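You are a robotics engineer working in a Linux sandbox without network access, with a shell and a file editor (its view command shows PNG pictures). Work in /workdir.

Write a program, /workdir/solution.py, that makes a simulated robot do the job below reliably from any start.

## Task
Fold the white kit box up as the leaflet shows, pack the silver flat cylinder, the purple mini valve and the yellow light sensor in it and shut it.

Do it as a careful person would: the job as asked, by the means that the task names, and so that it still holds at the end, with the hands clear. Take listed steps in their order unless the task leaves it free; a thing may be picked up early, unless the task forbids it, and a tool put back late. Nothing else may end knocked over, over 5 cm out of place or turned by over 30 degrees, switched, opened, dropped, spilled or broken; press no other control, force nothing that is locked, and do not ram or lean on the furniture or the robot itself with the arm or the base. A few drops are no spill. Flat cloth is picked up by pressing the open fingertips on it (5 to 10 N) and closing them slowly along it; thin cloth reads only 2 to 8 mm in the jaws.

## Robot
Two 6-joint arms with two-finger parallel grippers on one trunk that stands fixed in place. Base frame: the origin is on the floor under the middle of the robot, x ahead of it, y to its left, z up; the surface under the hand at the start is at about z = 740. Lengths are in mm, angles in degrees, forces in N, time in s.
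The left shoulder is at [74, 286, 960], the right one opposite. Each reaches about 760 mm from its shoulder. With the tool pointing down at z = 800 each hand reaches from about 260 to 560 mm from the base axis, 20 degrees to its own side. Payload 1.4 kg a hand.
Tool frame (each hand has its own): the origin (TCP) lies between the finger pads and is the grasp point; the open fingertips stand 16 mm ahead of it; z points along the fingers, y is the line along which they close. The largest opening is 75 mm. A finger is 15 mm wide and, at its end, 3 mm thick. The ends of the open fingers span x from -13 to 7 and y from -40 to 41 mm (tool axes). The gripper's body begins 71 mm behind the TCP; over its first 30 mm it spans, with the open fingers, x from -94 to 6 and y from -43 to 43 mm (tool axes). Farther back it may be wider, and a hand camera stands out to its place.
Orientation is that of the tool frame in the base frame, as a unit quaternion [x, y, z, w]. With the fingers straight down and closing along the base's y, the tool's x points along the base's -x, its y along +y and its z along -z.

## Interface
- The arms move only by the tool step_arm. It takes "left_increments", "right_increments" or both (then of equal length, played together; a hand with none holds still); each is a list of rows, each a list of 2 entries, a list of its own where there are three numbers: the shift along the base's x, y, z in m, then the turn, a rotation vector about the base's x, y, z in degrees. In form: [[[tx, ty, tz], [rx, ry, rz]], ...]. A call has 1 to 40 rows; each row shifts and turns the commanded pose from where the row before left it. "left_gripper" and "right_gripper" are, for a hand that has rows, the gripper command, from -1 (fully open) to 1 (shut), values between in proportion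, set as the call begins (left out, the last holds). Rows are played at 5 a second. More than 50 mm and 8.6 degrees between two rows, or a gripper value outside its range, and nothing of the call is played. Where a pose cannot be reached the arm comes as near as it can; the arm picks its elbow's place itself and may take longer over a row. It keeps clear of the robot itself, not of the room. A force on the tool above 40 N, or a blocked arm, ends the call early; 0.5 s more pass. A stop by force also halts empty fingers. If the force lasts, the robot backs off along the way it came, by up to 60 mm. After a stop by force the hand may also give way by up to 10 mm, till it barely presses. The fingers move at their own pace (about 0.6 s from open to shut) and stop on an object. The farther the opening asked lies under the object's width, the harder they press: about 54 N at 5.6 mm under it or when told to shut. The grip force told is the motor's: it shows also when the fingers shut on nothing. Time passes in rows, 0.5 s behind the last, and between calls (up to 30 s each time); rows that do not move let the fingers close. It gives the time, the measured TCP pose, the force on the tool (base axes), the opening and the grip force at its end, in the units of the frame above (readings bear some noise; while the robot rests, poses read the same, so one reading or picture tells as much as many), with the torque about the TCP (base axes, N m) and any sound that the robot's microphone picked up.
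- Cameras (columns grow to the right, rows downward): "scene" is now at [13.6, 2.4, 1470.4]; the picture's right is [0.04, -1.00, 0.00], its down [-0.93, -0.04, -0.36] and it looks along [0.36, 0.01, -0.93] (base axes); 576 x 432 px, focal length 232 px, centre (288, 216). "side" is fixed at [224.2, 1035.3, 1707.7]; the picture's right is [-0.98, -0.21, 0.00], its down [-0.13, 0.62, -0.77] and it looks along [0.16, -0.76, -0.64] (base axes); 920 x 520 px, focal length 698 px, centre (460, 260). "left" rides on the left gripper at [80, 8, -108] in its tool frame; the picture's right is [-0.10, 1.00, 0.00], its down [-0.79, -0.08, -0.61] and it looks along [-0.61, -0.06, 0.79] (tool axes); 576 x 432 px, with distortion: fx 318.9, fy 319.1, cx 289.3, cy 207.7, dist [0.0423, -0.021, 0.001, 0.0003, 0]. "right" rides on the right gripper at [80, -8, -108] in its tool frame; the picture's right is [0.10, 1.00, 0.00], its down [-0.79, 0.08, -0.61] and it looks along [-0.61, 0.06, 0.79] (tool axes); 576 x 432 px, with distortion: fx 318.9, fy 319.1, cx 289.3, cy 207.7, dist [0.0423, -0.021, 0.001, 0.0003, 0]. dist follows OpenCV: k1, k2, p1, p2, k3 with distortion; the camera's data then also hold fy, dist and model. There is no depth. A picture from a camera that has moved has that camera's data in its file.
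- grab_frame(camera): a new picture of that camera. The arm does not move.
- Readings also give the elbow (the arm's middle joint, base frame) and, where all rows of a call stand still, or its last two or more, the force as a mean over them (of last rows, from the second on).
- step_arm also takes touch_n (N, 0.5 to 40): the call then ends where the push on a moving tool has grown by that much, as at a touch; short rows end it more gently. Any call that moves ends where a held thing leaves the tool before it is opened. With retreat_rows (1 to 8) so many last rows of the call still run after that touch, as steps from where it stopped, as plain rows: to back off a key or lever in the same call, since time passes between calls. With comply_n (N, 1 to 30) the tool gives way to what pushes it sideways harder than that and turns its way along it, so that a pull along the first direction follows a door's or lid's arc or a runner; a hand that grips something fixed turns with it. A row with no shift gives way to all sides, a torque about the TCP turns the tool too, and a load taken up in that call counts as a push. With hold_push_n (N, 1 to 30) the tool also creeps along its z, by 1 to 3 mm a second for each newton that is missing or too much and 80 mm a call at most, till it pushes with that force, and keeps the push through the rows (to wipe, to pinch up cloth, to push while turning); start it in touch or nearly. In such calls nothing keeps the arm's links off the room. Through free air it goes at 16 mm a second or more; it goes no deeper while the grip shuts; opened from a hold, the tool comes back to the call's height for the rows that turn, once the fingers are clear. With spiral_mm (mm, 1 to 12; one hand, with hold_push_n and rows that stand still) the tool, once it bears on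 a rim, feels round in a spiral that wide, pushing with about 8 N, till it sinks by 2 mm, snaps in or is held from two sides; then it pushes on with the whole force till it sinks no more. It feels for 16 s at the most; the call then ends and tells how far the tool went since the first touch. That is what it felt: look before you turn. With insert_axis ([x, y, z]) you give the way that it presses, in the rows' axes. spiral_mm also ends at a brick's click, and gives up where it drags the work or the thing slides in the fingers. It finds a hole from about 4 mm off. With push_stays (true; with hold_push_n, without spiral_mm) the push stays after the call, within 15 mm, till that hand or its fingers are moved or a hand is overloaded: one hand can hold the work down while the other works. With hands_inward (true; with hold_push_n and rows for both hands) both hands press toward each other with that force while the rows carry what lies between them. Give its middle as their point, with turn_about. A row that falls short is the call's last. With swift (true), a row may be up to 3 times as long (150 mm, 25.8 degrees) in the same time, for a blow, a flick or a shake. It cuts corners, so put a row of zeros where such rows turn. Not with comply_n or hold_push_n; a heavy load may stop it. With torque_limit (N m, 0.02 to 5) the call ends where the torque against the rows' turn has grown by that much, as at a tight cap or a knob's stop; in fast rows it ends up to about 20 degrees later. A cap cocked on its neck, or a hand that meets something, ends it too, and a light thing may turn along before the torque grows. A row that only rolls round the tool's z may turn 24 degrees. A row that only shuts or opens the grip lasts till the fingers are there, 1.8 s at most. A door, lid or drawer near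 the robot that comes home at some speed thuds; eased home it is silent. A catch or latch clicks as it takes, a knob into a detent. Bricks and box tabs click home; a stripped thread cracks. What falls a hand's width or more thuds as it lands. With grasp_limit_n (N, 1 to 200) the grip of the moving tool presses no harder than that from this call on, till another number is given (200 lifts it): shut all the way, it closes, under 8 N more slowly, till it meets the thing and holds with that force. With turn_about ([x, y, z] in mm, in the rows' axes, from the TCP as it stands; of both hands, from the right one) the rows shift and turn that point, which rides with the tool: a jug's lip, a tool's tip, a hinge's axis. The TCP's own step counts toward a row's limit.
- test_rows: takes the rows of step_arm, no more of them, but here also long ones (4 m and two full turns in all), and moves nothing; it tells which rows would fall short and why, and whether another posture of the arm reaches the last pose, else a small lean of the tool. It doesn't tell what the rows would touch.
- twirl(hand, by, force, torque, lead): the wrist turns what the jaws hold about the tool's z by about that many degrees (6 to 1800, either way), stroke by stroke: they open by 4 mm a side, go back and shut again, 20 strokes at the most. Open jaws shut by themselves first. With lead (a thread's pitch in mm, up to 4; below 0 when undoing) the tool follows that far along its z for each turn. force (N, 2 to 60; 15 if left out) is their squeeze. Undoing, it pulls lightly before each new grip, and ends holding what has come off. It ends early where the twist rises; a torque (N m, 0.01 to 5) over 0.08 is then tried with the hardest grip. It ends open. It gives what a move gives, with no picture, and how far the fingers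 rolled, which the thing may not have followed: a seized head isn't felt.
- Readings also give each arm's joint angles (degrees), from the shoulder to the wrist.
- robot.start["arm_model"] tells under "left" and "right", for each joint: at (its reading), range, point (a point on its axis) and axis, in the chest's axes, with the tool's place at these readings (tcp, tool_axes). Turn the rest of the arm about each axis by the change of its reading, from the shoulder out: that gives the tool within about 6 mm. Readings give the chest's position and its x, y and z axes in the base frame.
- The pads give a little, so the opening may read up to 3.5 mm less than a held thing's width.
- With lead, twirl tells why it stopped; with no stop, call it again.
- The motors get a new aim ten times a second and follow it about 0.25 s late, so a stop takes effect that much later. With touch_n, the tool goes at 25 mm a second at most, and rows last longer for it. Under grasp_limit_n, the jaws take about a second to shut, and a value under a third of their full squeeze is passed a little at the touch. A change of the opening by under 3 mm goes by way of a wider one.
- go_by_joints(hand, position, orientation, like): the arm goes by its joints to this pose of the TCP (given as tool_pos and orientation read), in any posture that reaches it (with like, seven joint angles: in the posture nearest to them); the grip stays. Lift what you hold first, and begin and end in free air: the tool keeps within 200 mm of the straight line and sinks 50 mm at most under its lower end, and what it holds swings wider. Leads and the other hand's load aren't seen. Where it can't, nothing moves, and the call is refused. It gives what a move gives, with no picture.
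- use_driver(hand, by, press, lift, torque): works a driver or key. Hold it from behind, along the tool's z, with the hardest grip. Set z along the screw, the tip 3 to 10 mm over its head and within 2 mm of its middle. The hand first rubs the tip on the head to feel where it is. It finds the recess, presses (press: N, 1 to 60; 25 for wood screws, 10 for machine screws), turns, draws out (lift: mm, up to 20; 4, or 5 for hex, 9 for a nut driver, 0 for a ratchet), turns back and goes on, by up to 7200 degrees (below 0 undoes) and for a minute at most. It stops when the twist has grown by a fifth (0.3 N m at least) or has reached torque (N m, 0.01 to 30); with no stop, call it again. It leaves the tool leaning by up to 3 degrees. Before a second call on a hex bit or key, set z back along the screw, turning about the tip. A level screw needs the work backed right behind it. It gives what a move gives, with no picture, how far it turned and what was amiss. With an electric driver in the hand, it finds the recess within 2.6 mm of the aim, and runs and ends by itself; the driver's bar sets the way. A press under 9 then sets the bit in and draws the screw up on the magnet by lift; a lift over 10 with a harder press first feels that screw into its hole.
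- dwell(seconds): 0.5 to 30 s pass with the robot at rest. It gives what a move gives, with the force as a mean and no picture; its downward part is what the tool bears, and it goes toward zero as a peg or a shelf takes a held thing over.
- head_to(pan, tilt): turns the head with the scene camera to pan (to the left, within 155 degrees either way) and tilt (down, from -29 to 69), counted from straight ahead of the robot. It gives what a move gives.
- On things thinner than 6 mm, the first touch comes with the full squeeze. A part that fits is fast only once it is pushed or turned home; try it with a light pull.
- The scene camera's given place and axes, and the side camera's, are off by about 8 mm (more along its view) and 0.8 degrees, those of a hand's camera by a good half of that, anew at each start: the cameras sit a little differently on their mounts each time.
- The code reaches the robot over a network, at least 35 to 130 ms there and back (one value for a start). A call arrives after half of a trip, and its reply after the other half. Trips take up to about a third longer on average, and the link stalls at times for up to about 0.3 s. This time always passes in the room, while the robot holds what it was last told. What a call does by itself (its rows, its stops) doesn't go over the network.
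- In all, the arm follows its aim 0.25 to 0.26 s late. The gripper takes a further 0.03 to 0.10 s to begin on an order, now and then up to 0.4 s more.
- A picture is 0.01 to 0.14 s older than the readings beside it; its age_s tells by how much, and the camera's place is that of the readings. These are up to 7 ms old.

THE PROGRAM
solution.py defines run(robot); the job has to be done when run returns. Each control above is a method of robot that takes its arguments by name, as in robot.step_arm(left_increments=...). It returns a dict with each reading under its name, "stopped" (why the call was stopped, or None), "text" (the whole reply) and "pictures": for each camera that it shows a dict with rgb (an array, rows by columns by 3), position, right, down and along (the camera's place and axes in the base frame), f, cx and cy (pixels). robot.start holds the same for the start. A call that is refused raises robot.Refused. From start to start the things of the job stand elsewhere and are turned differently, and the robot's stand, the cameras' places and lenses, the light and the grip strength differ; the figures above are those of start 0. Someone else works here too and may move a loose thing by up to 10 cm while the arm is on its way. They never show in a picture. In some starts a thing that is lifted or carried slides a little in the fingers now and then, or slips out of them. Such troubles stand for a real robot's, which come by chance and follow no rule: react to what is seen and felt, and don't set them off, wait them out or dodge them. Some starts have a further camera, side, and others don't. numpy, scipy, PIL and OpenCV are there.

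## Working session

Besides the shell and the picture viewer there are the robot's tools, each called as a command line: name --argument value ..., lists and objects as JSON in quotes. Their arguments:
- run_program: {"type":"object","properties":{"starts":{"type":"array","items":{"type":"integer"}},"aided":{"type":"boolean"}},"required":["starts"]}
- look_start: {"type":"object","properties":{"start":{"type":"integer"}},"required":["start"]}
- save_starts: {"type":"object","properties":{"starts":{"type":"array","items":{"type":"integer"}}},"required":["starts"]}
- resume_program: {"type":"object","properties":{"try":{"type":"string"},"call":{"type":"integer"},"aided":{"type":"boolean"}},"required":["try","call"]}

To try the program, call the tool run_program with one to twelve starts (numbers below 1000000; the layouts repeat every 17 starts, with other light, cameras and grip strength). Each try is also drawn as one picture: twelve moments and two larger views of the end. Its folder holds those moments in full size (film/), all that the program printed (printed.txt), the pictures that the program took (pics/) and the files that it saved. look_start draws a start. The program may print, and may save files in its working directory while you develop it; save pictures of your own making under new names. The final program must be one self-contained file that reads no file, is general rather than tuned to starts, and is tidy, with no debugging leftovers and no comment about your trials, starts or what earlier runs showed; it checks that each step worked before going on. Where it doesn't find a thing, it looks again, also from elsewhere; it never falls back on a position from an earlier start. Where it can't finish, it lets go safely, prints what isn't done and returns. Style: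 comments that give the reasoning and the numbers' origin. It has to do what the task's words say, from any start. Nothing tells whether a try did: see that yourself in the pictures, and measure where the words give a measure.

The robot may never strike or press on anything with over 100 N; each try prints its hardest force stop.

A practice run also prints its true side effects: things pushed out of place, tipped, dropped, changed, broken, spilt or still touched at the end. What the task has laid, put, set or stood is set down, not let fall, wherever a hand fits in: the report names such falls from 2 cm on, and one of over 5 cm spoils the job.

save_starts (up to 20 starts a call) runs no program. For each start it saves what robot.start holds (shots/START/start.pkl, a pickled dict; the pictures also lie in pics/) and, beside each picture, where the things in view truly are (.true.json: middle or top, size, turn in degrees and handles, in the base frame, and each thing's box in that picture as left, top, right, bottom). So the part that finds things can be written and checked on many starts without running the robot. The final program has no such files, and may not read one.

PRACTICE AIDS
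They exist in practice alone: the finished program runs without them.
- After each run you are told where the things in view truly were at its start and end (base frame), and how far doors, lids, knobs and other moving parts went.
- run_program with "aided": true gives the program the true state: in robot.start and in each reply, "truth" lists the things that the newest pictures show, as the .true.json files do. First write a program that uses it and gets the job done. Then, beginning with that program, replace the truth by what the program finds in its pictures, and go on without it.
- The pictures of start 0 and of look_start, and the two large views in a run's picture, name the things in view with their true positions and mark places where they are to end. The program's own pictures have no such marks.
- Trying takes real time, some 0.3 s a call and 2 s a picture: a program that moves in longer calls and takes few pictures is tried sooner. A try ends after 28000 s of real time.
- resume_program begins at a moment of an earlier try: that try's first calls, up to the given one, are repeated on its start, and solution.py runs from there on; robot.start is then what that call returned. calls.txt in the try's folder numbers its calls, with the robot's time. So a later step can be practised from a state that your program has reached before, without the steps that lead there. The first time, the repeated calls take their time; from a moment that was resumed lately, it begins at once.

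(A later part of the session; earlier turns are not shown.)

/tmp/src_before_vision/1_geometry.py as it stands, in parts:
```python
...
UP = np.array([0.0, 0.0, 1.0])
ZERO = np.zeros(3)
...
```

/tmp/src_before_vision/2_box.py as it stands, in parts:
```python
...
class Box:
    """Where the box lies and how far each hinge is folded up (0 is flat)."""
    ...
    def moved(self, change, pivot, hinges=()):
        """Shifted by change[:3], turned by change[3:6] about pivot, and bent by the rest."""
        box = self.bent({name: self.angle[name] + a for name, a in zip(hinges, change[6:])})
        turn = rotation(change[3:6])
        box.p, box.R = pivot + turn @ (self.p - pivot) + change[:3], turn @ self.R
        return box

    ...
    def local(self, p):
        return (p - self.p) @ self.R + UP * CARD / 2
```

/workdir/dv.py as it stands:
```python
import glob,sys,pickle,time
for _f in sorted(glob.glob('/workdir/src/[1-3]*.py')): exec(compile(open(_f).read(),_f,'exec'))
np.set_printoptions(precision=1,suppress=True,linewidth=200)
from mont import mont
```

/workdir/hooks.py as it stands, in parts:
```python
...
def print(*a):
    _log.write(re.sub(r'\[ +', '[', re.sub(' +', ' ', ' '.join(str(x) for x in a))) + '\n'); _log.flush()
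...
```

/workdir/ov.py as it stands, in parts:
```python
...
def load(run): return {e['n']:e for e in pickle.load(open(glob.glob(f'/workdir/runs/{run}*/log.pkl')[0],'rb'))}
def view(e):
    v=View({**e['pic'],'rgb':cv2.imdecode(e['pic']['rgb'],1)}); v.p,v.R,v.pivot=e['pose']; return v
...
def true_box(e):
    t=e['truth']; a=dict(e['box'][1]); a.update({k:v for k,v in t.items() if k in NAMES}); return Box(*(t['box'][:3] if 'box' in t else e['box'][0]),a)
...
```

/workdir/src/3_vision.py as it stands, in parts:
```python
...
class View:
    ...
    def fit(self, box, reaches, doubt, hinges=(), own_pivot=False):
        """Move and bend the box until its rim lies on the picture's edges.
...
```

```bash
cd /workdir; cat dry.py; cat ov.py; cat t4.py
```

```text
"""dry run on a perfect robot: python3 dry.py START [x y yaw [x y yaw]] ; margins per step"""
import glob,sys,pickle,inspect,traceback,os
for _f in sorted(glob.glob('/workdir/src/[1-9]*.py')): exec(compile(open(_f).read(),_f,'exec'))
RV=rotation; exec(open('/workdir/meet.py').read()); CAP=np.load('/workdir/v/caps.npy')
np.set_printoptions(precision=1,suppress=True,linewidth=200)
ST=int(sys.argv[1]); ARG=list(map(float,sys.argv[2:])); V=os.environ.get('V')
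start=pickle.load(open(f'shots/{ST}/start.pkl','rb'))
e=pickle.load(open(f'runs/054_start{ST if os.path.exists(f"runs/054_start{ST}") else 0}/log.pkl','rb'))[0][0]
T={t['name']:t for t in e['reply']['truth']}; k=T['white kit box']; tr=Box(*k['centre'][:2],k['yaw']); v=View(e['reply']['pictures']['scene'])
f=v.fit(tr,(12,8,5,3),[8,8,10,.8,.8,.8]); Q=tr.R@f.box.R.T; v.p,v.R=tr.p+Q@(v.p-f.box.p),Q@v.R; TB=Table(v,tr)
WHERE={n:np.r_[T[n]['centre'][:2],T[n]['yaw']] for n in PARTS}
if abs(k['yaw'])>90:
    tr=Box(tr.p[0],-tr.p[1],wrap(180-k['yaw'])); TB.far=np.roll(TB.far[::-1],1); TB.inland=np.roll(TB.inland[:,::-1],1,1); WHERE={n:p*[1,-1,-1] for n,p in WHERE.items()}
LIM=dict(joint=3,arms=12,plate=28,leaf=26,table=4)
class Fake:
    Refused=KeyError
    def __init__(s): s.start=start; s.t=0; s.gap={h:75 for h in SIDE}; s.n=0
    def reply(s):
        r=dict(stopped=None,text='heard: click' if job.box and job.box.angle['inner']>80 else ''); s.n+=1
        for h,a in job.rig.arms.items():
            q=a.goal; p,R,_=forward(h,q); r.update({h+'_tool_pos':p,h+'_orientation':Rotation.from_matrix(R).as_quat(),h+'_joint angles':np.insert(q,2,0),h+'_finger_gap':s.gap[h]})
        return r
    def dwell(s,seconds): s.t+=seconds; return s.reply()
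    def head_to(s,**k): return s.reply()
    def step_arm(s,**k):
        for h in SIDE:
            if h+'_gripper' in k: s.gap[h]=max((1-k[h+'_gripper'])*37.5,{45:25,12:9,25:9}.get(k.get('grasp_limit_n'),0))
        s.t+=len(k.get('left_increments') or k['right_increments'])*.2+.7; return s.reply()
F=Fake(); job=Job(F); REC={h:[] for h in SIDE}; M={}; HIT={}
_lead=Arm.lead
def lead(s,q,force): c=_lead(s,q,force); REC[s.hand].append((q,force,c)); return c
Arm.lead=lead
def where():
    f=inspect.currentframe().f_back; n=[]
    while f:
        if f.f_code.co_name in dir(Job) and f.f_code.co_name!='attempt': n.append(f'{f.f_code.co_name}:{f.f_lineno}')
        f=f.f_back
    return '/'.join(n[::-1][:2])
_play=Rig.play; LAST={}
def play(s,plans,gaps_=None,*a,**k):
    g0=dict(F.gap); _play(s,plans,gaps_,*a,**k); w=where()
    def note(key,val,x=''):
        if val<M.get(key,(999,))[0]: M[key]=(val,w+str(x))
    for i in range(max(map(len,REC.values()))):
        for h in SIDE:
            if REC[h]: LAST[h]=REC[h][min(i,len(REC[h])-1)]
            elif h not in LAST: LAST[h]=(s.arms[h].q,ZERO,s.arms[h].q)
        note('arms',gaps(*[links(h,LAST[h][2]) for h in SIDE],CAP).min())
        for h in plans:
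            q,force,c=LAST[h]; note('joint',min((c-JOINT_RANGE[:,0]).min(),(JOINT_RANGE[:,1]-c).min()))
            H=hand_points(round(F.gap[h] if i>2 else g0[h])); p,R,_=forward(h,c); P=H@R.T+p
            d=np.hypot(np.hypot(np.maximum(P[:,0]-160,0),np.maximum(abs(P[:,2]-841)-25,0)),np.maximum(abs(P[:,1])-435,0)); note('plate',d.min(),H[d.argmin()].astype(int))
            p,R=s.arms[h].true_pose(q,force); P=H@R.T+p
            d=np.interp(P[:,1],TB.YS,TB.far)+.45*(P[:,2]-TABLE)-P[:,0]; note('leaf',d.min(),job.box and job.box.local(P[d.argmin()]).round()); note('table',P[:,2].min()-TABLE)
            if job.box:
                if not force.any(): P=np.vstack([P]+[p+R@[x,y*(F.gap[h]/2+1),z] for x in(-4,5) for y in(-1,1) for z in(4,15)]*('travel' in w or 'park' in w))
                for name,Rp,pp,(nn,o) in zip(NAMES,*job.box.frames(),HULLS):
                    X=(P-pp)@Rp
                    if ((abs(X[:,2])<5)&((X[:,:2]@nn.T-o).max(1)<2)).any(): HIT.setdefault(h[0]+':'+name.replace(' ',''),w)
    for h in SIDE: REC[h].clear()
    if V: print('   ',w,*[f'{h[0]}{np.round(job.box.local(s.arms[h].aim[0]) if job.box else 0)} z{np.round(job.box.R.T@s.arms[h].aim[1][:,2]*10) if job.box else 0} q{np.round(s.arms[h].goal)}' for h in plans])
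Rig.play=play
def begin(s): s.park(); s.box,s.table=tr,TB; return True
Job.begin=begin; Bench.find_box=lambda s:s.park(); Bench.scene=lambda s,*a:None
def calibrate(s,poses):
    for h in ('right','left'):
        P=poses(h); print('   sights',h,len(P))
        for p in P: s.travel(h,p,75,70)
        s.park(h)
    return True
Bench.calibrate=calibrate
def look(s,camera,*g):
    w=where()
    if g:
        pick=g[0]
        if ('loosen_side' in w or 'overhang' in w) and len(g)==2: pick=g[1]
        if 'look_at_front' in w: pick=g[2] if 'raise' in w else g[5]
        if 'raise_lid' in w: pick=g[1]
        s.box=s.box.bent(pick)
    return s.box.angle
Bench.look=look
Packer.locate=lambda s,name,view=None:(s.park(),WHERE[name])[1]; Packer.spy=lambda s,h,name,near,reach:WHERE[name]
_put=Packer.put
def put(s,p,R,h): n=s.held[1]; WHERE[n]=np.r_[p[:2],heading(R[:,0])]; print('   put',n,WHERE[n],'tilt',s.held[2]); _put(s,p,R,h)
Packer.put=put
_pull=Packer.drag
def pull(s,h,n,p): _pull(s,h,n,p); WHERE[n]=np.r_[s.rig.arms[h].aim[0][:2],p[2]]; print('   pulled',n,WHERE[n])
Packer.drag=pull
_choose=Job.choose_places
def choose(s):
    t=time.time(); _choose(s)
    if ARG: s.work_place=np.array(ARG[:3])
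    if ARG[3:]: s.lid_place=np.array(ARG[3:6])
    print('places',s.work_place,s.lid_place,'edge',TB.edge,'far',TB.far.min(),'box',s.box.place,{n[:3]:p for n,p in WHERE.items()},round(time.time()-t,1))
Job.choose_places=choose
import time
if __name__=='__main__':
 for what,step,args,tries in job.steps():
    for _ in range(tries):
        try: ok=step(*args)
        except Setback as e: ok=True; print('SETBACK',e,[f'{x.name}:{x.lineno}' for x in traceback.extract_tb(e.__traceback__)[1:3]]); [REC[h].clear() for h in SIDE]; job.let_go()
        if ok: break
    else: print('never done')
    print(f'{step.__name__}{args if step.__name__!="calibrate" else ""}'[:26].ljust(26),*[f'{k} {v:.0f}'+(f'!({w})' if v<LIM[k] else '') for k,(v,w) in M.items() if v<LIM[k]+25 or k=='joint'],*[f'{k}({w})' for k,w in HIT.items()]); M.clear(); HIT.clear()
 job.let_go(); print('time',round(F.t),'calls',F.n)
"""ov.py RUN n... : pictures with the fitted (green) and true (red) outlines; env RAW=1 for none, Z=zoom"""
from dv import *
import os
def load(run): return {e['n']:e for e in pickle.load(open(glob.glob(f'/workdir/runs/{run}*/log.pkl')[0],'rb'))}
def view(e):
    v=View({**e['pic'],'rgb':cv2.imdecode(e['pic']['rgb'],1)}); v.p,v.R,v.pivot=e['pose']; return v
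def rgb(e): return cv2.imdecode(e['pic']['rgb'],1)[...,::-1].copy()
def true_box(e):
    t=e['truth']; a=dict(e['box'][1]); a.update({k:v for k,v in t.items() if k in NAMES}); return Box(*(t['box'][:3] if 'box' in t else e['box'][0]),a)
def draw(im,v,box,col,z=1):
    n,px,_=v.visible_rim(box)
    for x in px: cv2.circle(im,tuple(np.int32((x+.5)*z)),1,col,-1)
if __name__=='__main__':
    L=load(sys.argv[1]); ims=[]
    for n in map(int,sys.argv[2:]):
        e=L[n]; v=view(e); im=rgb(e); z=float(os.environ.get('Z',1)); im=cv2.resize(im,None,fx=z,fy=z,interpolation=cv2.INTER_CUBIC)
        if 'result' in e and not os.environ.get('RAW'): draw(im,v,Box(*e['result'][0],e['result'][1]),(0,200,0),z)
        if e['cam']=='scene' and z>1: c=v.project(Box(*e['box'][0]).at([0,60,40])[0])*z; im=cv2.getRectSubPix(im,(576,432),tuple(map(float,c)))
        ims.append(im)
    mont(ims,'v/a.png',min(len(ims),int(os.environ.get('C',3))))
from ov import *
L=load(sys.argv[1]); ims=[]
for n in map(int,sys.argv[2:]):
    e=L[n]; v=view(e); f=v.fit(true_box(e),(8,5,3),[6,6,1.5,.3,.3,2]); z=2 if e['cam']!='scene' else 3.5; im=cv2.resize(rgb(e),None,fx=z,fy=z,interpolation=cv2.INTER_CUBIC)
    num,px,_=v.visible_rim(f.box)
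    for k,x in zip(num,px): cv2.circle(im,tuple(np.int32((x+.5)*z)),2,(0,200,0) if k in f.hits else (0,0,255),-1)
    print(n,len(f.hits),len(f.sought),f.box.place-true_box(e).place); ims.append(cv2.getRectSubPix(im,(760,600),tuple(map(float,np.clip(np.median(px,0)*z,[380,300],[576*z-380,432*z-300])))))
mont(ims,'v/a.png',2)
```

```bash
cd /workdir; ./sm 062; awk '/^STEP 7 /{on=1} /^STEP 9 /{on=0} on' runs/062_start11/log.txt | cut -c1-220
```

```text
== 062_start11
0 begin@0
1 calibrate@8
2 clear_the_way@27 v28(1,9,2) s28(-1,11,7) c28(18,5,23) v30(-2,8,2) FAILED
2 clear_the_way@44 v47(-8,11,4) s47(-1,11,4) c47(19,4,23)
3 slide@47 FAILED
3 slide@69
4 calibrate@94
5 loosen_overhang@131 |137r [1,5,1]side-=0(0) 199/213 |148r side-=19(19) 206/207
6 loosen_side[1]@148 |158r [1,4,1]side-=19(19) 245/253 |172r [6,5,1]side+=10(10) 283/288
7 fold_side[1]@174 |180r [7,6,1]side+=10(10) 248/258 |193r [4,5,0]side+=53(53) 198/233 FAILED
7 fold_side[1]@193 |196r [6,6,0]side+=53(53) 193/222 |204r [3,4,1]side+=80(80) 168/184 FAILED
7 fold_side[1]@204 |207r [5,5,1]side+=80(80) 174/207 |218r [3,5,1]side+=86(86) 184/217
8 fold_side[-1]@218 |221r side-=18(18) 186/200 |235r side-=89(89) 161/197
9 fold_ear[right, -1]@235 |247r front ear-=-18(-18) side-=89(89) 131/165 |260r [2,4,0]front ear-=91(91) side-=89(89) 177/221
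10 fold_ear[right, 1]@260 |263r [2,4,0]front ear+=-11(-11) side+=86(86) 119/162 |275r front ear+=90(90) side+=87(87) 127/153
11 fold_ear[left, 1]@275 |286l back ear+=-11(-11) side+=87(87) 130/167 |297l back ear+=91(91) side+=87(87) 128/155
12 fold_ear[left, -1]@297 |300l back ear-=-18(-18) side-=89(89) 127/142 |312l [3,4,1]back ear-=91(91) side-=89(89) 166/227
13 loosen_front@312 |323r [3,4,0] 142/264 |334r [2,4,0]front=12(12) 104/216
14 raise_front@334 |344r front=41(41) inner=0(0) top=43(43) 68/199
15 roll_front@344
   350 roll_front:1699 r[-10 -81 24] e[0 4 4] F[0 -1 -14] g33 inner=41 NOTE ['stopped in row 4 (left hand): the held thing left the tool; the commanded pose is now the measured one']
  Beginning the step anew: stopped in row 4 (left hand): the held thing left the tool; the commanded pose is now the measured one.
15 roll_front@359 |383r front=24(24) inner=19(19) top=69(69) 101/193 FAILED
15 roll_front@383 |400r [5,4,1]front=12(12) inner=33(33) top=147(147) 150/326 FAILED
15 roll_front@400 |420r [6,4,0]front=11(11) inner=32(32) top=148(148) 147/306 FAILED
  Not done: locking the inner wall, and all that comes after it.
  END 425 {'box': (364, -63, -3, 1), 'cylinder': (380, -427, -164, 9), 'valve': (412, 503, 32, 9), 'sensor': (374, 413, 38, 9)}
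== 062_start9
0 begin@0
1 calibrate@5
2 clear_the_way@24 v25(-22,8,-2) s25(-13,-8,-1) c25(19,16,-11) s27(1,7,-1) s29(0,4,-4)
   42 clear_the_way/set_aside:1399 r[111 -288 5] e[-3 1 -1] F[0 0 1] g42 sensor=(459,-367,-5,9) NOTE ['stopped in row 2 (right hand): the force on the tool passed its limit at 40 N (the readings are from after the stop); the command
  Beginning the step anew: stopped in row 2 (right hand): the force on the tool passed its limit at 40 N (the readings are from after the stop); the commanded pose is now the measured one.
2 clear_the_way@49 v50(-22,8,-2) s50(-19,2,-7) c50(19,16,-11) c52(3,-3,-5) c54(9,2,-5) FAILED
2 clear_the_way@69 v72(-22,8,-2) s72(-19,2,-7) c72(26,8,11)
3 slide@72 FAILED
3 slide@96
4 calibrate@117
5 loosen_side[-1]@154 |162r side+=0(0) 240/252 |175r side-=8(8) 245/247
6 loosen_side[1]@177 |183r side-=8(8) 242/245 |197r side+=11(11) 263/299
7 fold_side[1]@199 |206r side+=11(11) 251/279 |220r side+=87(87) 159/198
8 fold_side[-1]@220 |223r side-=12(12) 181/192 |237r side-=88(88) 143/171
9 fold_ear[right, -1]@237 |247r front ear-=-14(-14) side-=88(88) 114/129 |258r front ear-=92(92) side-=88(88) 196/288
10 fold_ear[right, 1]@258 |261r front ear+=-12(-12) side+=87(87) 142/196 |274r front ear+=90(90) side+=87(87) 131/160
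11 fold_ear[left, 1]@274 |286l back ear+=-12(-12) side+=87(87) 125/181 |298l back ear+=90(90) side+=87(87) 103/123
12 fold_ear[left, -1]@298 |301l back ear-=-13(-13) side-=88(88) 124/157 |312l back ear-=91(91) side-=88(88) 155/254
13 loosen_front@312 |322r  162/274 |333r front=11(11) 133/239
14 raise_front@333 |343r front=42(42) inner=1(1) top=44(44) 126/217
15 roll_front@343 click
16 shift_tray@359 |363r  115/164 |371r  90/135
17 loosen_lid@371 |379l  85/165 |390l lid=3(None) 68/143 FAILED
17 loosen_lid@390 |392l [1,-7,-2] 49/134 |402l lid=13(None) 75/137
18 raise_lid@402 |413s back=0(0) flap=1(1) lid=13(None) 244/434 FAILED
18 raise_lid@413 |424s back=26(26) flap=-20(-20) lid=26(None) 242/446
19 fold_wing[1]@424 |435s back=27(27) flap=-20(-20) lid=21(None) wing+=91(None) 230/447
20 fold_wing[-1]@435 |449s back=26(26) flap=-20(-20) lid=14(None) wing-=90(None) 213/462
21 fold_flap@449 |464s back=18(18) flap=52(None) lid=21(21) 194/456
22 pack[purple mini valve]@464 v467(-4,-2,1) v469(-3,-1,1) v490(0,-2,0)
23 pack[yellow light sensor]@490 s493(-8,-3,-4) s495(-7,-2,-1) s513(1,-4,-1)
24 pack[silver flat cylinder]@513 c516(6,1,11) c518(7,0,-1) c520(6,2,2) c538(-44,9,0) FAILED
24 pack[silver flat cylinder]@538
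  Beginning the step anew: a pose is beyond the reach of the left arm.
24 pack[silver flat cylinder]@543 c544(132,223,-42) c546(238,180,-24) c549(301,216,-15) FAILED
24 pack[silver flat cylinder]@549 c552(131,222,-42) c554(239,181,-24) c557(302,207,-15) FAILED
24 pack[silver flat cylinder]@557 c560(129,225,-42)
  Beginning the step anew: a pose is beyond the reach of the left arm.
24 pack[silver flat cylinder]@561 c562(129,225,-42)
  Beginning the step anew: a pose is beyond the reach of the left arm.
24 pack[silver flat cylinder]@563 c564(129,225,-42)
  Beginning the step anew: a pose is beyond the reach of the left arm.
24 pack[silver flat cylinder]@565 c566(129,225,-42)
  Beginning the step anew: a pose is beyond the reach of the left arm.
  Not done: packing the silver flat cylinder, and all that comes after it.
  END 566 {'box': (412, -98, 16, 1), 'cylinder': (363, -90, 105, 12), 'valve': (451, -86, 105, 12), 'sensor': (413, -93, 101, 12)}
STEP 7 fold_side[1] call 174
 175 fold_side/pin:1545 l[-16 45 88] e[-1 0 -2] F[0 1 1] g0 
 176 fold_side/pin:1545 l[-16 45 13] e[-1 0 -1] F[0 0 0] g0 
 177 fold_side/pin:1545 l[-20 44 2] e[-5 -1 -1] F[0 0 -22] g0 
 178 fold_side/over_side:1546 r[158 -45 92] e[9 0 7] F[-1 0 -3] g56 
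 180 LOOK right d [1. 1.3 0.2] err [6.8 5.9 1. ] side+=10(10) 248/258 
 181 fold_side:1560 r[147 -49 17] e[-2 -4 -5] F[0 1 1] g56 
 182 fold_side:1561 r[147 -47 17] e[-2 -2 -5] F[0 0 4] g56 
 183 fold_side:1561 r[149 -45 21] e[0 0 -1] F[0 0 3] g56 
 184 fold_side:1563 r[148 -46 1] e[0 -1 0] F[0 1 -1] g56 
 185 fold_side:1564 r[132 -47 1] e[-6 -2 -1] F[-5 0 0] g56 
 186 fold_side:1565 r[133 -47 3] e[-5 -2 -6] F[-5 1 0] g56 side+=13
 187 fold_side:1567 r[92 -48 40] e[-1 -3 -2] F[-4 1 1] g56 side+=82
 188 fold_side:1568 r[86 -44 20] e[24 1 -5] F[-7 0 -4] g56 side+=93
 190 fold_side:1570 r[109 -46 42] e[0 -1 -2] F[0 0 -2] g56 box=(364,-65,-3,1) side+=53
 191 fold_side/rise:1571 r[111 -45 85] e[2 0 0] F[0 0 1] g56 
 193 LOOK right d [-5.2 -2.2 -0.7] err [3.6 4.7 0.3] side+=53(53) 198/233 
FAILED 7 fold_side[1]
STEP 7 fold_side[1] call 193
 194 fold_side/over_side:1546 r[150 -45 83] e[1 0 -2] F[0 0 1] g56 
 196 LOOK right d [1.9 0.8 -0.1] err [5.6 5.5 0.2] side+=53(53) 193/222 
 197 fold_side:1560 r[149 -45 21] e[0 0 -1] F[0 0 1] g56 
 198 fold_side:1567 r[88 -52 27] e[-5 -7 -15] F[-4 0 3] g56 side+=91
 199 fold_side:1568 r[74 -51 17] e[12 -6 -7] F[-6 1 -4] g56 side+=134
 201 fold_side:1570 r[109 -44 42] e[0 1 -2] F[-1 0 -2] g56 box=(364,-64,-4,1) side+=80
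 202 fold_side/rise:1571 r[110 -43 87] e[1 2 2] F[0 0 -1] g56 
 204 LOOK right d [-2.6 -0.5 0.1] err [3. 4. 1.2] side+=80(80) 168/184 
FAILED 7 fold_side[1]
STEP 7 fold_side[1] call 204
 205 fold_side/over_side:1546 r[148 -45 83] e[-1 0 -2] F[0 0 1] g56 
 207 LOOK right d [1.6 1.1 -0.3] err [4.6 5. 0.9] side+=80(80) 174/207 
 208 fold_side:1560 r[148 -45 18] e[-1 0 -4] F[0 0 0] g56 
 209 fold_side:1561 r[146 -46 14] e[-3 -1 -8] F[0 0 5] g56 
 210 fold_side:1561 r[147 -45 16] e[-2 0 -6] F[0 0 6] g56 
 211 fold_side:1561 r[150 -44 24] e[1 1 2] F[0 -1 3] g56 
 212 fold_side:1567 r[77 -53 32] e[-16 -8 -10] F[-2 0 1] g56 side+=112
 213 fold_side:1568 r[60 -52 26] e[-1 -7 1] F[-5 1 -8] g56 box=(363,-64,-4,1) side+=140 front_ear+=-10 back_ear+=-10
 215 fold_side:1570 r[109 -43 42] e[1 2 -3] F[0 0 1] g56 side+=86
 216 fold_side/rise:1571 r[111 -43 85] e[3 2 0] F[0 -1 1] g56 
 218 LOOK right d [-2.6 -0.4 0. ] err [3. 4.7 0.9] side+=86(86) 184/217 
DONE 7 fold_side[1]
STEP 8 fold_side[-1] call 218
 219 fold_side/over_side:1546 r[-147 -46 84] e[2 -1 -1] F[0 0 0] g56 
 221 LOOK right d [-1.4 -1.9 0.1] err [1.6 2.7 1. ] side-=18(18) 186/200 
 222 fold_side:1560 r[-151 -49 16] e[-2 -4 -6] F[0 0 4] g56 
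 223 fold_side:1561 r[-148 -43 22] e[1 2 0] F[0 -1 4] g56 
 224 fold_side:1561 r[-147 -44 23] e[2 1 1] F[-1 0 3] g56 
 225 fold_side:1561 r[-151 -48 21] e[-2 -3 -1] F[-1 -1 6] g56 
 226 fold_side:1563 r[-152 -50 -1] e[-4 -5 -2] F[0 1 -2] g56 side-=15
 227 fold_side:1564 r[-138 -45 -1] e[0 0 -3] F[5 -2 9] g56 
 228 fold_side:1565 r[-136 -45 7] e[2 0 -1] F[4 -1 7] g56 side-=24
 229 fold_side:1567 r[-95 -45 37] e[-2 0 -5] F[4 -1 6] g56 side-=89
 230 fold_side:1568 r[-64 -46 24] e[-3 -1 0] F[6 0 -11] g56 side-=142 front_ear-=-14 back_ear-=-14
 232 fold_side:1570 r[-105 -47 43] e[4 -2 -1] F[0 0 -1] g56 box=(364,-64,-3,1) side-=89 front_ear-=-18 back_ear-=-18
 233 fold_side/rise:1571 r[-104 -45 86] e[5 0 1] F[0 0 1] g56 
 235 LOOK right d [0.4 0.6 0.2] err [1. 3.3 0.3] side-=89(89) 161/197 
DONE 8 fold_side[-1]
```

```bash
cd /workdir; awk '/^STEP 13 /{on=1} on' runs/062_start11/log.txt | cut -c1-200 | head -90
```

```text
STEP 13 loosen_front call 312
 313 loosen_front/pin_for_front:1623 l[-59 78 97] e[-1 0 -3] F[0 0 2] g36 
 314 loosen_front/pin_for_front:1623 r[-31 -106 99] e[1 1 -1] F[0 0 0] g0 box=(364,-64,-3,2)
 315 loosen_front/pin_for_front:1623 r[1 -193 126] e[1 -3 -4] F[0 0 0] g0 
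 316 loosen_front/pin_for_front:1623 l[-2 62 86] e[-2 0 -4] F[0 0 1] g0 
 317 loosen_front/pin_for_front:1623 l[-2 61 14] e[-2 -1 0] F[0 0 0] g0 
 318 loosen_front/pin_for_front:1623 l[-1 60 14] e[-1 -2 0] F[0 1 3] g0 
 319 loosen_front/pin_for_front:1623 l[0 60 15] e[0 -2 1] F[0 1 4] g0 
 320 loosen_front/pin_for_front:1623 l[-1 62 14] e[-1 0 0] F[0 2 4] g0 
 321 loosen_front/pin_for_front:1623 l[-5 59 3] e[-5 -3 0] F[1 2 -22] g0 box=(364,-64,-3,1)
 322 loosen_front/travel:1633 r[-11 -197 85] e[-1 -2 -5] F[0 0 0] g20 
 323 LOOK right d [0.1 -0.2 -0.4] err [2.7 3.8 0.1] 142/264 
 324 loosen_front:1635 r[-12 -194 19] e[-2 1 -3] F[0 -1 1] g20 
 325 loosen_front:1636 r[-12 -194 19] e[-2 1 -3] F[1 -1 3] g20 
 326 loosen_front:1636 r[-10 -194 21] e[0 1 -1] F[1 -1 3] g20 
 327 loosen_front:1637 r[-15 -194 2] e[-5 0 0] F[1 0 -4] g20 
 328 loosen_front:1638 r[-10 -183 2] e[0 1 0] F[0 8 -2] g20 
 329 loosen_front:1640 r[-10 -181 19] e[0 0 -1] F[0 9 -1] g20 inner=4 top=4 front=5
 330 loosen_front:1641 r[-10 -153 71] e[0 0 -4] F[0 6 -2] g20 inner=12 top=14 front=32
 331 loosen_front:1642 r[-10 -178 36] e[0 -2 -4] F[0 1 -1] g20 inner=3 top=3 front=17
 332 loosen_front:1643 r[-8 -196 89] e[2 -1 -1] F[-1 2 -1] g20 inner=1 top=1 front=12
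 334 LOOK right d [-0.7 0.4 0.2] err [2.1 4.2 0.3] front=12(12) 104/216 
DONE 13 loosen_front
STEP 14 raise_front call 334
 335 raise_front/travel:1661 r[-12 -197 45] e[-2 1 -2] F[0 -1 0] g20 
 336 raise_front:1662 r[-11 -183 5] e[-1 -2 -3] F[-1 1 -2] g20 front=10
 337 raise_front:1663 r[-10 -72 91] e[0 1 -2] F[-1 2 -4] g20 inner=7 top=9 front=90
 338 raise_front:1665 r[-9 -40 49] e[1 0 -7] F[-1 0 -7] g20 inner=12 top=84 front_ear+=92 side+=89
 340 raise_front:1667 r[-12 -140 69] e[-2 0 -2] F[1 0 0] g20 inner=0 top=43 front=42 side+=87
 341 raise_front/rise:1669 r[-9 -139 113] e[1 0 -2] F[0 0 3] g20 
 342 raise_front/look_at_front:1670 r[-8 -167 127] e[2 -2 -3] F[0 0 1] g55 
 344 LOOK right d [-0.8 -2.5 -0.5] err [1.3 1.7 -0.2] front=41(41) inner=0(0) top=43(43) 68/199 
DONE 14 raise_front
STEP 15 roll_front call 344
 345 roll_front/travel:1692 r[-8 -145 105] e[2 -4 -5] F[-1 1 -3] g55 
 346 roll_front:1693 r[-10 -142 71] e[0 -3 -4] F[-1 1 -2] g55 
 347 roll_front:1694 r[-10 -48 68] e[0 -2 -7] F[0 1 -3] g55 inner=3 top=66 front=87
 348 roll_front:1695 r[-10 -40 44] e[0 -1 -6] F[0 -1 -4] g55 top=95 inner=9 front=89 side+=90
 349 roll_front:1699 r[-10 -84 31] e[0 1 -4] F[0 0 -4] g44 inner=23 top=98 front_ear+=90
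 350 roll_front:1699 r[-10 -81 24] e[0 4 4] F[0 -1 -14] g33 inner=41 NOTE ['stopped in row 4 (left hand): the held thing left the tool; the commanded pose is now the measured one']
Beginning the step anew: stopped in row 4 (left hand): the held thing left the tool; the commanded pose is now the measured one.
 351 let_go:2031 r[-10 -81 24] e[-1 0 1] F[0 0 0] g49 inner=34 top=96
 352 let_go:2033 r[-8 -83 82] e[1 -2 4] F[0 1 -2] g49 inner=19 top=55 front=52 front_ear-=89 side+=87
 353 let_go/park:2034 l[-11 70 118] e[-9 7 -12] F[0 1 4] g0 
 354 let_go/park:2034 l[-298 627 220] e[-6 4 -10] F[0 0 5] g75 
 355 let_go/park:2034 r[-7 -68 133] e[0 -1 3] F[0 0 -2] g49 
 356 let_go/park:2034 r[-228 -521 230] e[-1 6 0] F[0 -1 0] g75 
STEP 15 roll_front call 359
 360 roll_front/pin_for_front:1681 r[-1 -193 127] e[-1 -3 -3] F[0 1 -1] g75 
 361 roll_front/pin_for_front:1681 l[-2 65 87] e[-2 3 -3] F[0 0 1] g0 
 362 roll_front/pin_for_front:1681 l[-1 63 15] e[-1 1 1] F[1 -1 -2] g0 
 363 roll_front/pin_for_front:1681 l[-5 62 2] e[-5 0 -1] F[0 0 -24] g0 
 364 roll_front/travel:1692 r[-12 -144 107] e[-2 -3 -3] F[-1 1 -3] g55 
 365 roll_front:1693 r[-12 -141 74] e[-2 -2 -1] F[0 0 -1] g55 
 366 roll_front:1694 r[-11 -44 69] e[-1 1 -5] F[0 0 -1] g55 
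 367 roll_front:1695 r[-9 -57 40] e[1 -18 -9] F[0 1 -2] g55 inner=25 top=77 front=35
 368 roll_front:1699 r[-12 -113 37] e[-2 -28 2] F[-1 4 -8] g45 top=96 front=33 front_ear+=87
 369 roll_front:1699 r[-12 -119 13] e[-2 -34 -7] F[-1 5 -8] g30 inner=28 front=0 top=122 front_ear+=90
 370 roll_front:1699 r[-12 -119 13] e[-2 -34 3] F[-2 4 -14] g30 top=124
 371 roll_front:1702 r[-12 -131 32] e[-2 -46 22] F[-2 7 -12] g2 inner=10 top=91
 372 roll_front:1703 r[-11 -105 23] e[-1 -17 11] F[0 2 0] g30 inner=26 front=3 top=108
 373 roll_front:1711 r[-11 -96 28] e[-1 -16 4] F[0 3 -1] g20 front=10 top=112
 374 roll_front:1712 r[-11 -96 26] e[-1 -16 2] F[-1 3 -1] g20 front=8 top=115
 375 roll_front:1712 r[-12 -96 22] e[-2 -16 -2] F[-2 6 -2] g21 box=(364,-63,-3,1) front=4 top=121
 376 roll_front:1712 r[-14 -78 30] e[-4 2 6] F[0 5 -1] g20 inner=30 front=18 front_ear-=112 front_ear+=109
 377 roll_front:1713 r[-11 -51 31] e[-1 29 7] F[1 0 3] g0 front_ear-=93 front=24 inner=19 top=69 front_ear+=92 side-=84 side+=83
 378 roll_front:1719 r[-11 -51 32] e[-1 29 8] F[1 0 2] g24 
 379 roll_front/rise:1720 r[-23 -58 100] e[-13 22 0] F[0 0 2] g24 
 380 roll_front/look_at_front:1722 r[-21 -58 118] e[-12 22 3] F[0 0 1] g24 
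 381 roll_front/look_at_front:1722 r[-11 -165 130] e[-1 0 0] F[0 0 1] g55 
 383 LOOK right d [3.7 -0.1 0.4] err [3.5 2.9 0.3] front=24(24) inner=19(19) top=69(69) 101/193 
FAILED 15 roll_front
STEP 15 roll_front call 383
 384 roll_front/travel:1692 r[-11 -129 102] e[-1 -1 -2] F[0 0 -1] g55 
 385 roll_front:1693 r[-12 -128 67] e[-2 -2 -2] F[0 0 -2] g55 
 386 roll_front:1694 r[-11 -46 71] e[-1 -1 -4] F[0 1 -1] g55 top=79 front=26
 387 roll_front:1695 r[-11 -54 38] e[-1 -15 -11] F[0 1 0] g55 inner=24 front=16 top=92
 388 roll_front:1699 r[-13 -99 29] e[-3 -14 -6] F[0 2 -2] g44 inner=28 top=118 front_ear-=99 front_ear+=98
 389 roll_front:1699 r[-12 -97 10] e[-2 -12 -10] F[0 2 -6] g30 inner=32 front=0 top=142 front_ear-=102 front_ear+=102
 390 roll_front:1699 r[-13 -96 6] e[-3 -11 -4] F[0 1 -7] g30 top=148 front_ear-=107 front_ear+=107
 391 roll_front:1702 r[-11 -87 7] e[-1 -2 -3] F[0 0 2] g0 front=10 front_ear-=103 side-=80 side+=80
 392 roll_front:1703 r[-11 -87 10] e[-1 1 -2] F[0 0 0] g30 front_ear-=101 front_ear+=103
 393 roll_front:1711 r[-10 -81 23] e[0 -1 -1] F[0 0 1] g20 
 394 roll_front:1713 r[-11 -80 23] e[-1 0 -1] F[1 0 4] g0 front=12
 395 roll_front:1719 r[-10 -80 23] e[0 0 -1] F[1 0 4] g24 
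 396 roll_front/rise:1720 r[-12 -81 97] e[-2 -1 -3] F[0 0 2] g24 
 397 roll_front/look_at_front:1722 r[-8 -79 114] e[1 1 -1] F[0 0 1] g24 
 398 roll_front/look_at_front:1722 r[-12 -164 130] e[-2 1 0] F[1 0 2] g55 
 400 LOOK right d [1.4 0.7 0.3] err [4.9 3.7 0.6] front=12(12) inner=33(33) top=147(147) 150/326 
FAILED 15 roll_front
```

```bash
cd /workdir; cat > t5.py <<'EOF'
from ov import *
for run in sys.argv[1:]:
    print(run); rows={}
    for n,e in load(run).items():
        if 'guesses' in e and 'box' in e['truth'] and e['cam']!='scene':
            v=view(e); tb=true_box(e); out=[]
            for tilt in (.3,1.5):
                f=v.fit(Box(*e['box'][0],tb.angle),(14,8,5,3,3),[6,6,1.5 if tilt<1 else 4,tilt,tilt,2])
                b=f.box; n_=b.R[:,2]; ax=np.cross(n_,UP); lv=b.moved(np.r_[ZERO,np.degrees(ax)],v.pivot)
                out.append((b.place-tb.place,lv.place-tb.place,np.degrees(ax[:2]),lv.p[2]-tb.p[2]))
            print(n,e['tag'][:22].ljust(22),e['cam'][0],np.round(tb.local(v.pivot)).astype(int),out[0][0],'| loose',out[1][0][:2],'level',out[1][1],'tilt',out[1][2],'dz %.1f'%out[1][3],len(f.hits))
EOF
export OMP_NUM_THREADS=1; python3 t5.py 062_start11 062_start9 | cut -c1-170
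```

```text
062_start11
137 loosen_overhang/over_s r [-120  -44  107] [0.6 4.4 0.8] | loose [0.6 4.4] level [0.5 4.7 0.8] tilt [0.2 0.1] dz -0.2 203
148 loosen_overhang/over_s r [-123  -45  105] [2.  3.  0.8] | loose [2.  3.1] level [1.8 3.2 0.7] tilt [0.  0.1] dz -0.6 200
158 loosen_side/over_side: r [-121  -23  101] [0.7 4.  1. ] | loose [0.7 4.1] level [0.6 4.2 1. ] tilt [0.1 0.1] dz -0.5 245
172 loosen_side/over_side: r [129 -37 109] [5.7 4.6 0.8] | loose [5.7 4.5] level [5.6 4.3 0.8] tilt [-0.1  0.1] dz 0.7 278
180 fold_side/over_side:15 r [138 -41 112] [6.7 5.8 1. ] | loose [6.8 5.7] level [6.4 5.4 1. ] tilt [-0.2  0.2] dz 1.1 245
193 fold_side/look:1574    r [ 94 -38 106] [3.9 4.6 0.3] | loose [3.9 4.7] level [3.8 4.3 0.3] tilt [-0.2  0. ] dz -1.1 208
196 fold_side/over_side:15 r [128 -42 104] [6.7 5.2 0.4] | loose [6.6 5.5] level [6.9 5.  0.4] tilt [-0.3 -0.1] dz -1.2 205
204 fold_side/look:1574    r [ 91 -38 108] [2.  4.1 1. ] | loose [1.9 4.3] level [1.6 3.7 1. ] tilt [-0.3  0.1] dz -0.8 198
207 fold_side/over_side:15 r [127 -41 104] [5.2 5.  1. ] | loose [5.1 5.2] level [5.2 4.7 1. ] tilt [-0.3 -0. ] dz -0.9 266
218 fold_side/look:1574    r [ 92 -38 106] [3.2 4.3 0.9] | loose [3.2 4.4] level [3.  3.9 0.9] tilt [-0.3  0.1] dz -0.3 271
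221 fold_side/over_side:15 r [-118  -45  105] [1.6 1.9 1.1] | loose [1.6 1.6] level [2.  1.7 1.1] tilt [ 0.1 -0.2] dz 0.6 188
235 fold_side/look:1574    r [-77 -45 107] [0.2 3.  0.1] | loose [0.2 3.1] level [-0.4  3.4  0.1] tilt [0.2 0.3] dz -0.9 198
247 fold_ear/look:1599     r [ -94 -111  111] [1.8 3.6 0.3] | loose [1.7 3.6] level [0.7 3.6 0.4] tilt [0.  0.5] dz 0.7 145
260 fold_ear/look:1612     r [-54 -74 108] [ 1.9  3.6 -0.1] | loose [2.1 3.5] level [ 1.4  3.6 -0.1] tilt [0.1 0.4] dz -1.3 236
263 fold_ear/look:1599     r [ 105 -119  107] [2.3 3.6 0.1] | loose [2.2 3.7] level [2.2 3.4 0.1] tilt [-0.2 -0. ] dz -0.8 201
275 fold_ear/look:1612     r [ 52 -79 108] [1.  2.3 0.3] | loose [1.  2.3] level [1.  2.4 0.3] tilt [0. 0.] dz -0.5 158
286 fold_ear/look:1599     l [102 127 110] [0.3 1.7 0.4] | loose [-0.1  1.4] level [0.7 1.8 0.3] tilt [ 0.2 -0.4] dz -0.4 190
297 fold_ear/look:1612     l [ 46  81 105] [1.8 3.3 1. ] | loose [1.8 3.3] level [1.5 3.5 1. ] tilt [0.1 0.2] dz 2.1 146
300 fold_ear/look:1599     l [-102  113  110] [0.1 2.6 0.9] | loose [-0.1  2.6] level [-0.4  3.6  0.9] tilt [0.5 0.2] dz 0.4 159
312 fold_ear/look:1612     l [-57  82 108] [2.3 4.6 0.5] | loose [2.2 4.6] level [2.2 5.  0.5] tilt [ 0.2 -0. ] dz 1.6 240
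323 loosen_front/look:1634 r [  -6 -197  104] [2.5 3.8 0.1] | loose [2.6 4. ] level [2.6 3.3 0.2] tilt [-0.4  0. ] dz -2.1 217
334 loosen_front/look:1644 r [  -4 -197  107] [1.8 3.3 0.1] | loose [2.7 4.5] level [2.5 3.9 0.3] tilt [-0.3  0.1] dz -2.6 172
344 raise_front/look_at_fr r [  -5 -167  143] [3.7 3.3 0. ] | loose [4.3 3.9] level [3.2 4.3 0. ] tilt [0.2 0.4] dz -2.7 190
383 roll_front/look_at_fro r [ -11 -166  145] [3. 3. 0.] | loose [3.3 3.6] level [ 2.5  3.1 -0. ] tilt [-0.2  0.3] dz -3.1 181
400 roll_front/look_at_fro r [  -8 -165  145] [ 1.2  1.4 -0.1] | loose [1.2 1.4] level [ 1.   1.7 -0.1] tilt [0.2 0.1] dz 0.1 221
420 roll_front/look_at_fro r [  -5 -166  144] [ 2.   0.8 -0.1] | loose [2.  0.6] level [ 1.5  1.3 -0.1] tilt [0.3 0.2] dz 0.7 223
062_start9
162 loosen_side/over_side: r [123 -24 106] [-0.6 -0.3  0. ] | loose [-0.6 -0.4] level [-0.9 -0.8  0. ] tilt [-0.2  0.1] dz 0.5 244
175 loosen_side/over_side: r [-124  -47  106] [-1.7 -0.7 -0.3] | loose [-1.7 -0.7] level [-1.7 -0.6 -0.3] tilt [0. 0.] dz -0.9 242
183 loosen_side/over_side: r [-125  -23  106] [-1.2 -0.4 -0.3] | loose [-1.2 -0.4] level [-1.  -0.6 -0.3] tilt [-0.1 -0.1] dz -0.8 239
197 loosen_side/over_side: r [121 -49 106] [-0.9 -0.4 -0. ] | loose [-1.  -0.3] level [-0.8 -0.7 -0. ] tilt [-0.2 -0.1] dz 0.1 261
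206 fold_side/over_side:15 r [123 -50 105] [-0.8 -0.6 -0.1] | loose [-0.8 -0.5] level [-0.9 -0.8 -0.1] tilt [-0.2  0. ] dz -0.7 264
220 fold_side/look:1574    r [ 84 -47 106] [-0.1 -1.1 -0.3] | loose [-0.2 -1. ] level [-0.2 -1.4 -0.3] tilt [-0.2  0. ] dz 0.0 252
223 fold_side/over_side:15 r [-122  -49  106] [-1.  -0.4 -0.4] | loose [-1.  -0.5] level [-0.8 -0.7 -0.4] tilt [-0.1 -0.1] dz -0.8 185
237 fold_side/look:1574    r [-82 -46 108] [-2.5 -0.9 -0.1] | loose [-2.5 -0.9] level [-2.7 -1.  -0.1] tilt [-0.1  0.1] dz -0.2 188
247 fold_ear/look:1599     r [-102 -113  111] [-3.2  0.2  0.2] | loose [-3.3  0.3] level [-3.6 -0.6  0.2] tilt [-0.5  0.1] dz 1.2 123
258 fold_ear/look:1612     r [-60 -79 111] [-1.4 -2.2 -0.6] | loose [-1.3 -2.2] level [-1.2 -2.  -0.7] tilt [ 0.1 -0. ] dz -0.4 266
261 fold_ear/look:1599     r [  99 -126  108] [-0.3 -1.7 -0.3] | loose [-0.5 -1.8] level [-0.1 -0.9 -0.3] tilt [ 0.5 -0.2] dz 0.2 225
274 fold_ear/look:1612     r [ 46 -82 109] [-1.6 -1.3 -0.1] | loose [-1.7 -1.2] level [-2.  -1.  -0.2] tilt [0.1 0.2] dz 0.5 158
286 fold_ear/look:1599     l [101 122 110] [ 2.1 -1.3  0.1] | loose [ 2.1 -1.3] level [ 2.2 -1.1  0.1] tilt [ 0.1 -0.1] dz 0.3 239
298 fold_ear/look:1612     l [ 44  82 102] [-1.4 -1.2 -0.5] | loose [-1.5 -1.2] level [-1.6 -0.9 -0.6] tilt [0.2 0.1] dz 1.1 115
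301 fold_ear/look:1599     l [-102  114  111] [-1.1 -1.7 -0.3] | loose [-1.  -1.5] level [-2.1 -1.2 -0.3] tilt [0.2 0.6] dz -0.7 178
312 fold_ear/look:1612     l [-57  79 108] [ 0.7 -0.4  0. ] | loose [ 0.7 -0.4] level [ 0.2 -0.1  0. ] tilt [0.2 0.3] dz 0.2 239
322 loosen_front/look:1634 r [ -10 -200  105] [ 0.7 -0.9 -0.4] | loose [ 0.8 -0.7] level [ 1.  -1.  -0.4] tilt [-0.1 -0.1] dz -2.0 219
333 loosen_front/look:1644 r [ -11 -200  107] [-1.2 -0.7 -0.3] | loose [-0.9 -0.2] level [-0.9 -0.2 -0.3] tilt [-0. -0.] dz -1.4 180
343 raise_front/look_at_fr r [ -14 -169  143] [-1.7 -1.9 -0.5] | loose [-1.1 -1. ] level [-0.7 -2.3 -0.4] tilt [-0.5 -0.1] dz -3.8 195
363 shift_tray/look:1733   r [-15 -81  97] [-2.  -1.4 -0.5] | loose [-2.3 -1.5] level [-1.3 -1.7 -0.6] tilt [-0.1 -0.6] dz 1.5 114
371 shift_tray/look:1742   r [-21 -80  97] [-1.5 -4.1 -0.7] | loose [-1.6 -4.2] level [-1.3 -4.3 -0.7] tilt [-0.1 -0.2] dz 2.0 133
379 loosen_lid/look:1769   l [ 32 335 110] [ 0.2 -0.9 -0.2] | loose [ 0.6 -0.8] level [-0.6 -1.8 -0. ] tilt [-0.5  0.6] dz 0.2 144
390 loosen_lid/look:1780   l [ 32 348 121] [-2.9  2.1 -2.9] | loose [-3.6  5.7] level [-7.6  3.5 -2.2] tilt [-1.1  1.9] dz 3.9 89
392 loosen_lid/look:1769   l [ 32 338 108] [ 2.1 -7.2 -2. ] | loose [ 2.2 -4.9] level [ 2.1 -7.5 -1.2] tilt [-1.4  0. ] dz 5.0 104
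402 loosen_lid/look:1780   l [ 44 340 120] [ 0.  -1.9 -2. ] | loose [ 1.8 -2.1] level [ 0.5 -3.7 -1.6] tilt [-0.8  0.6] dz 1.7 83
```

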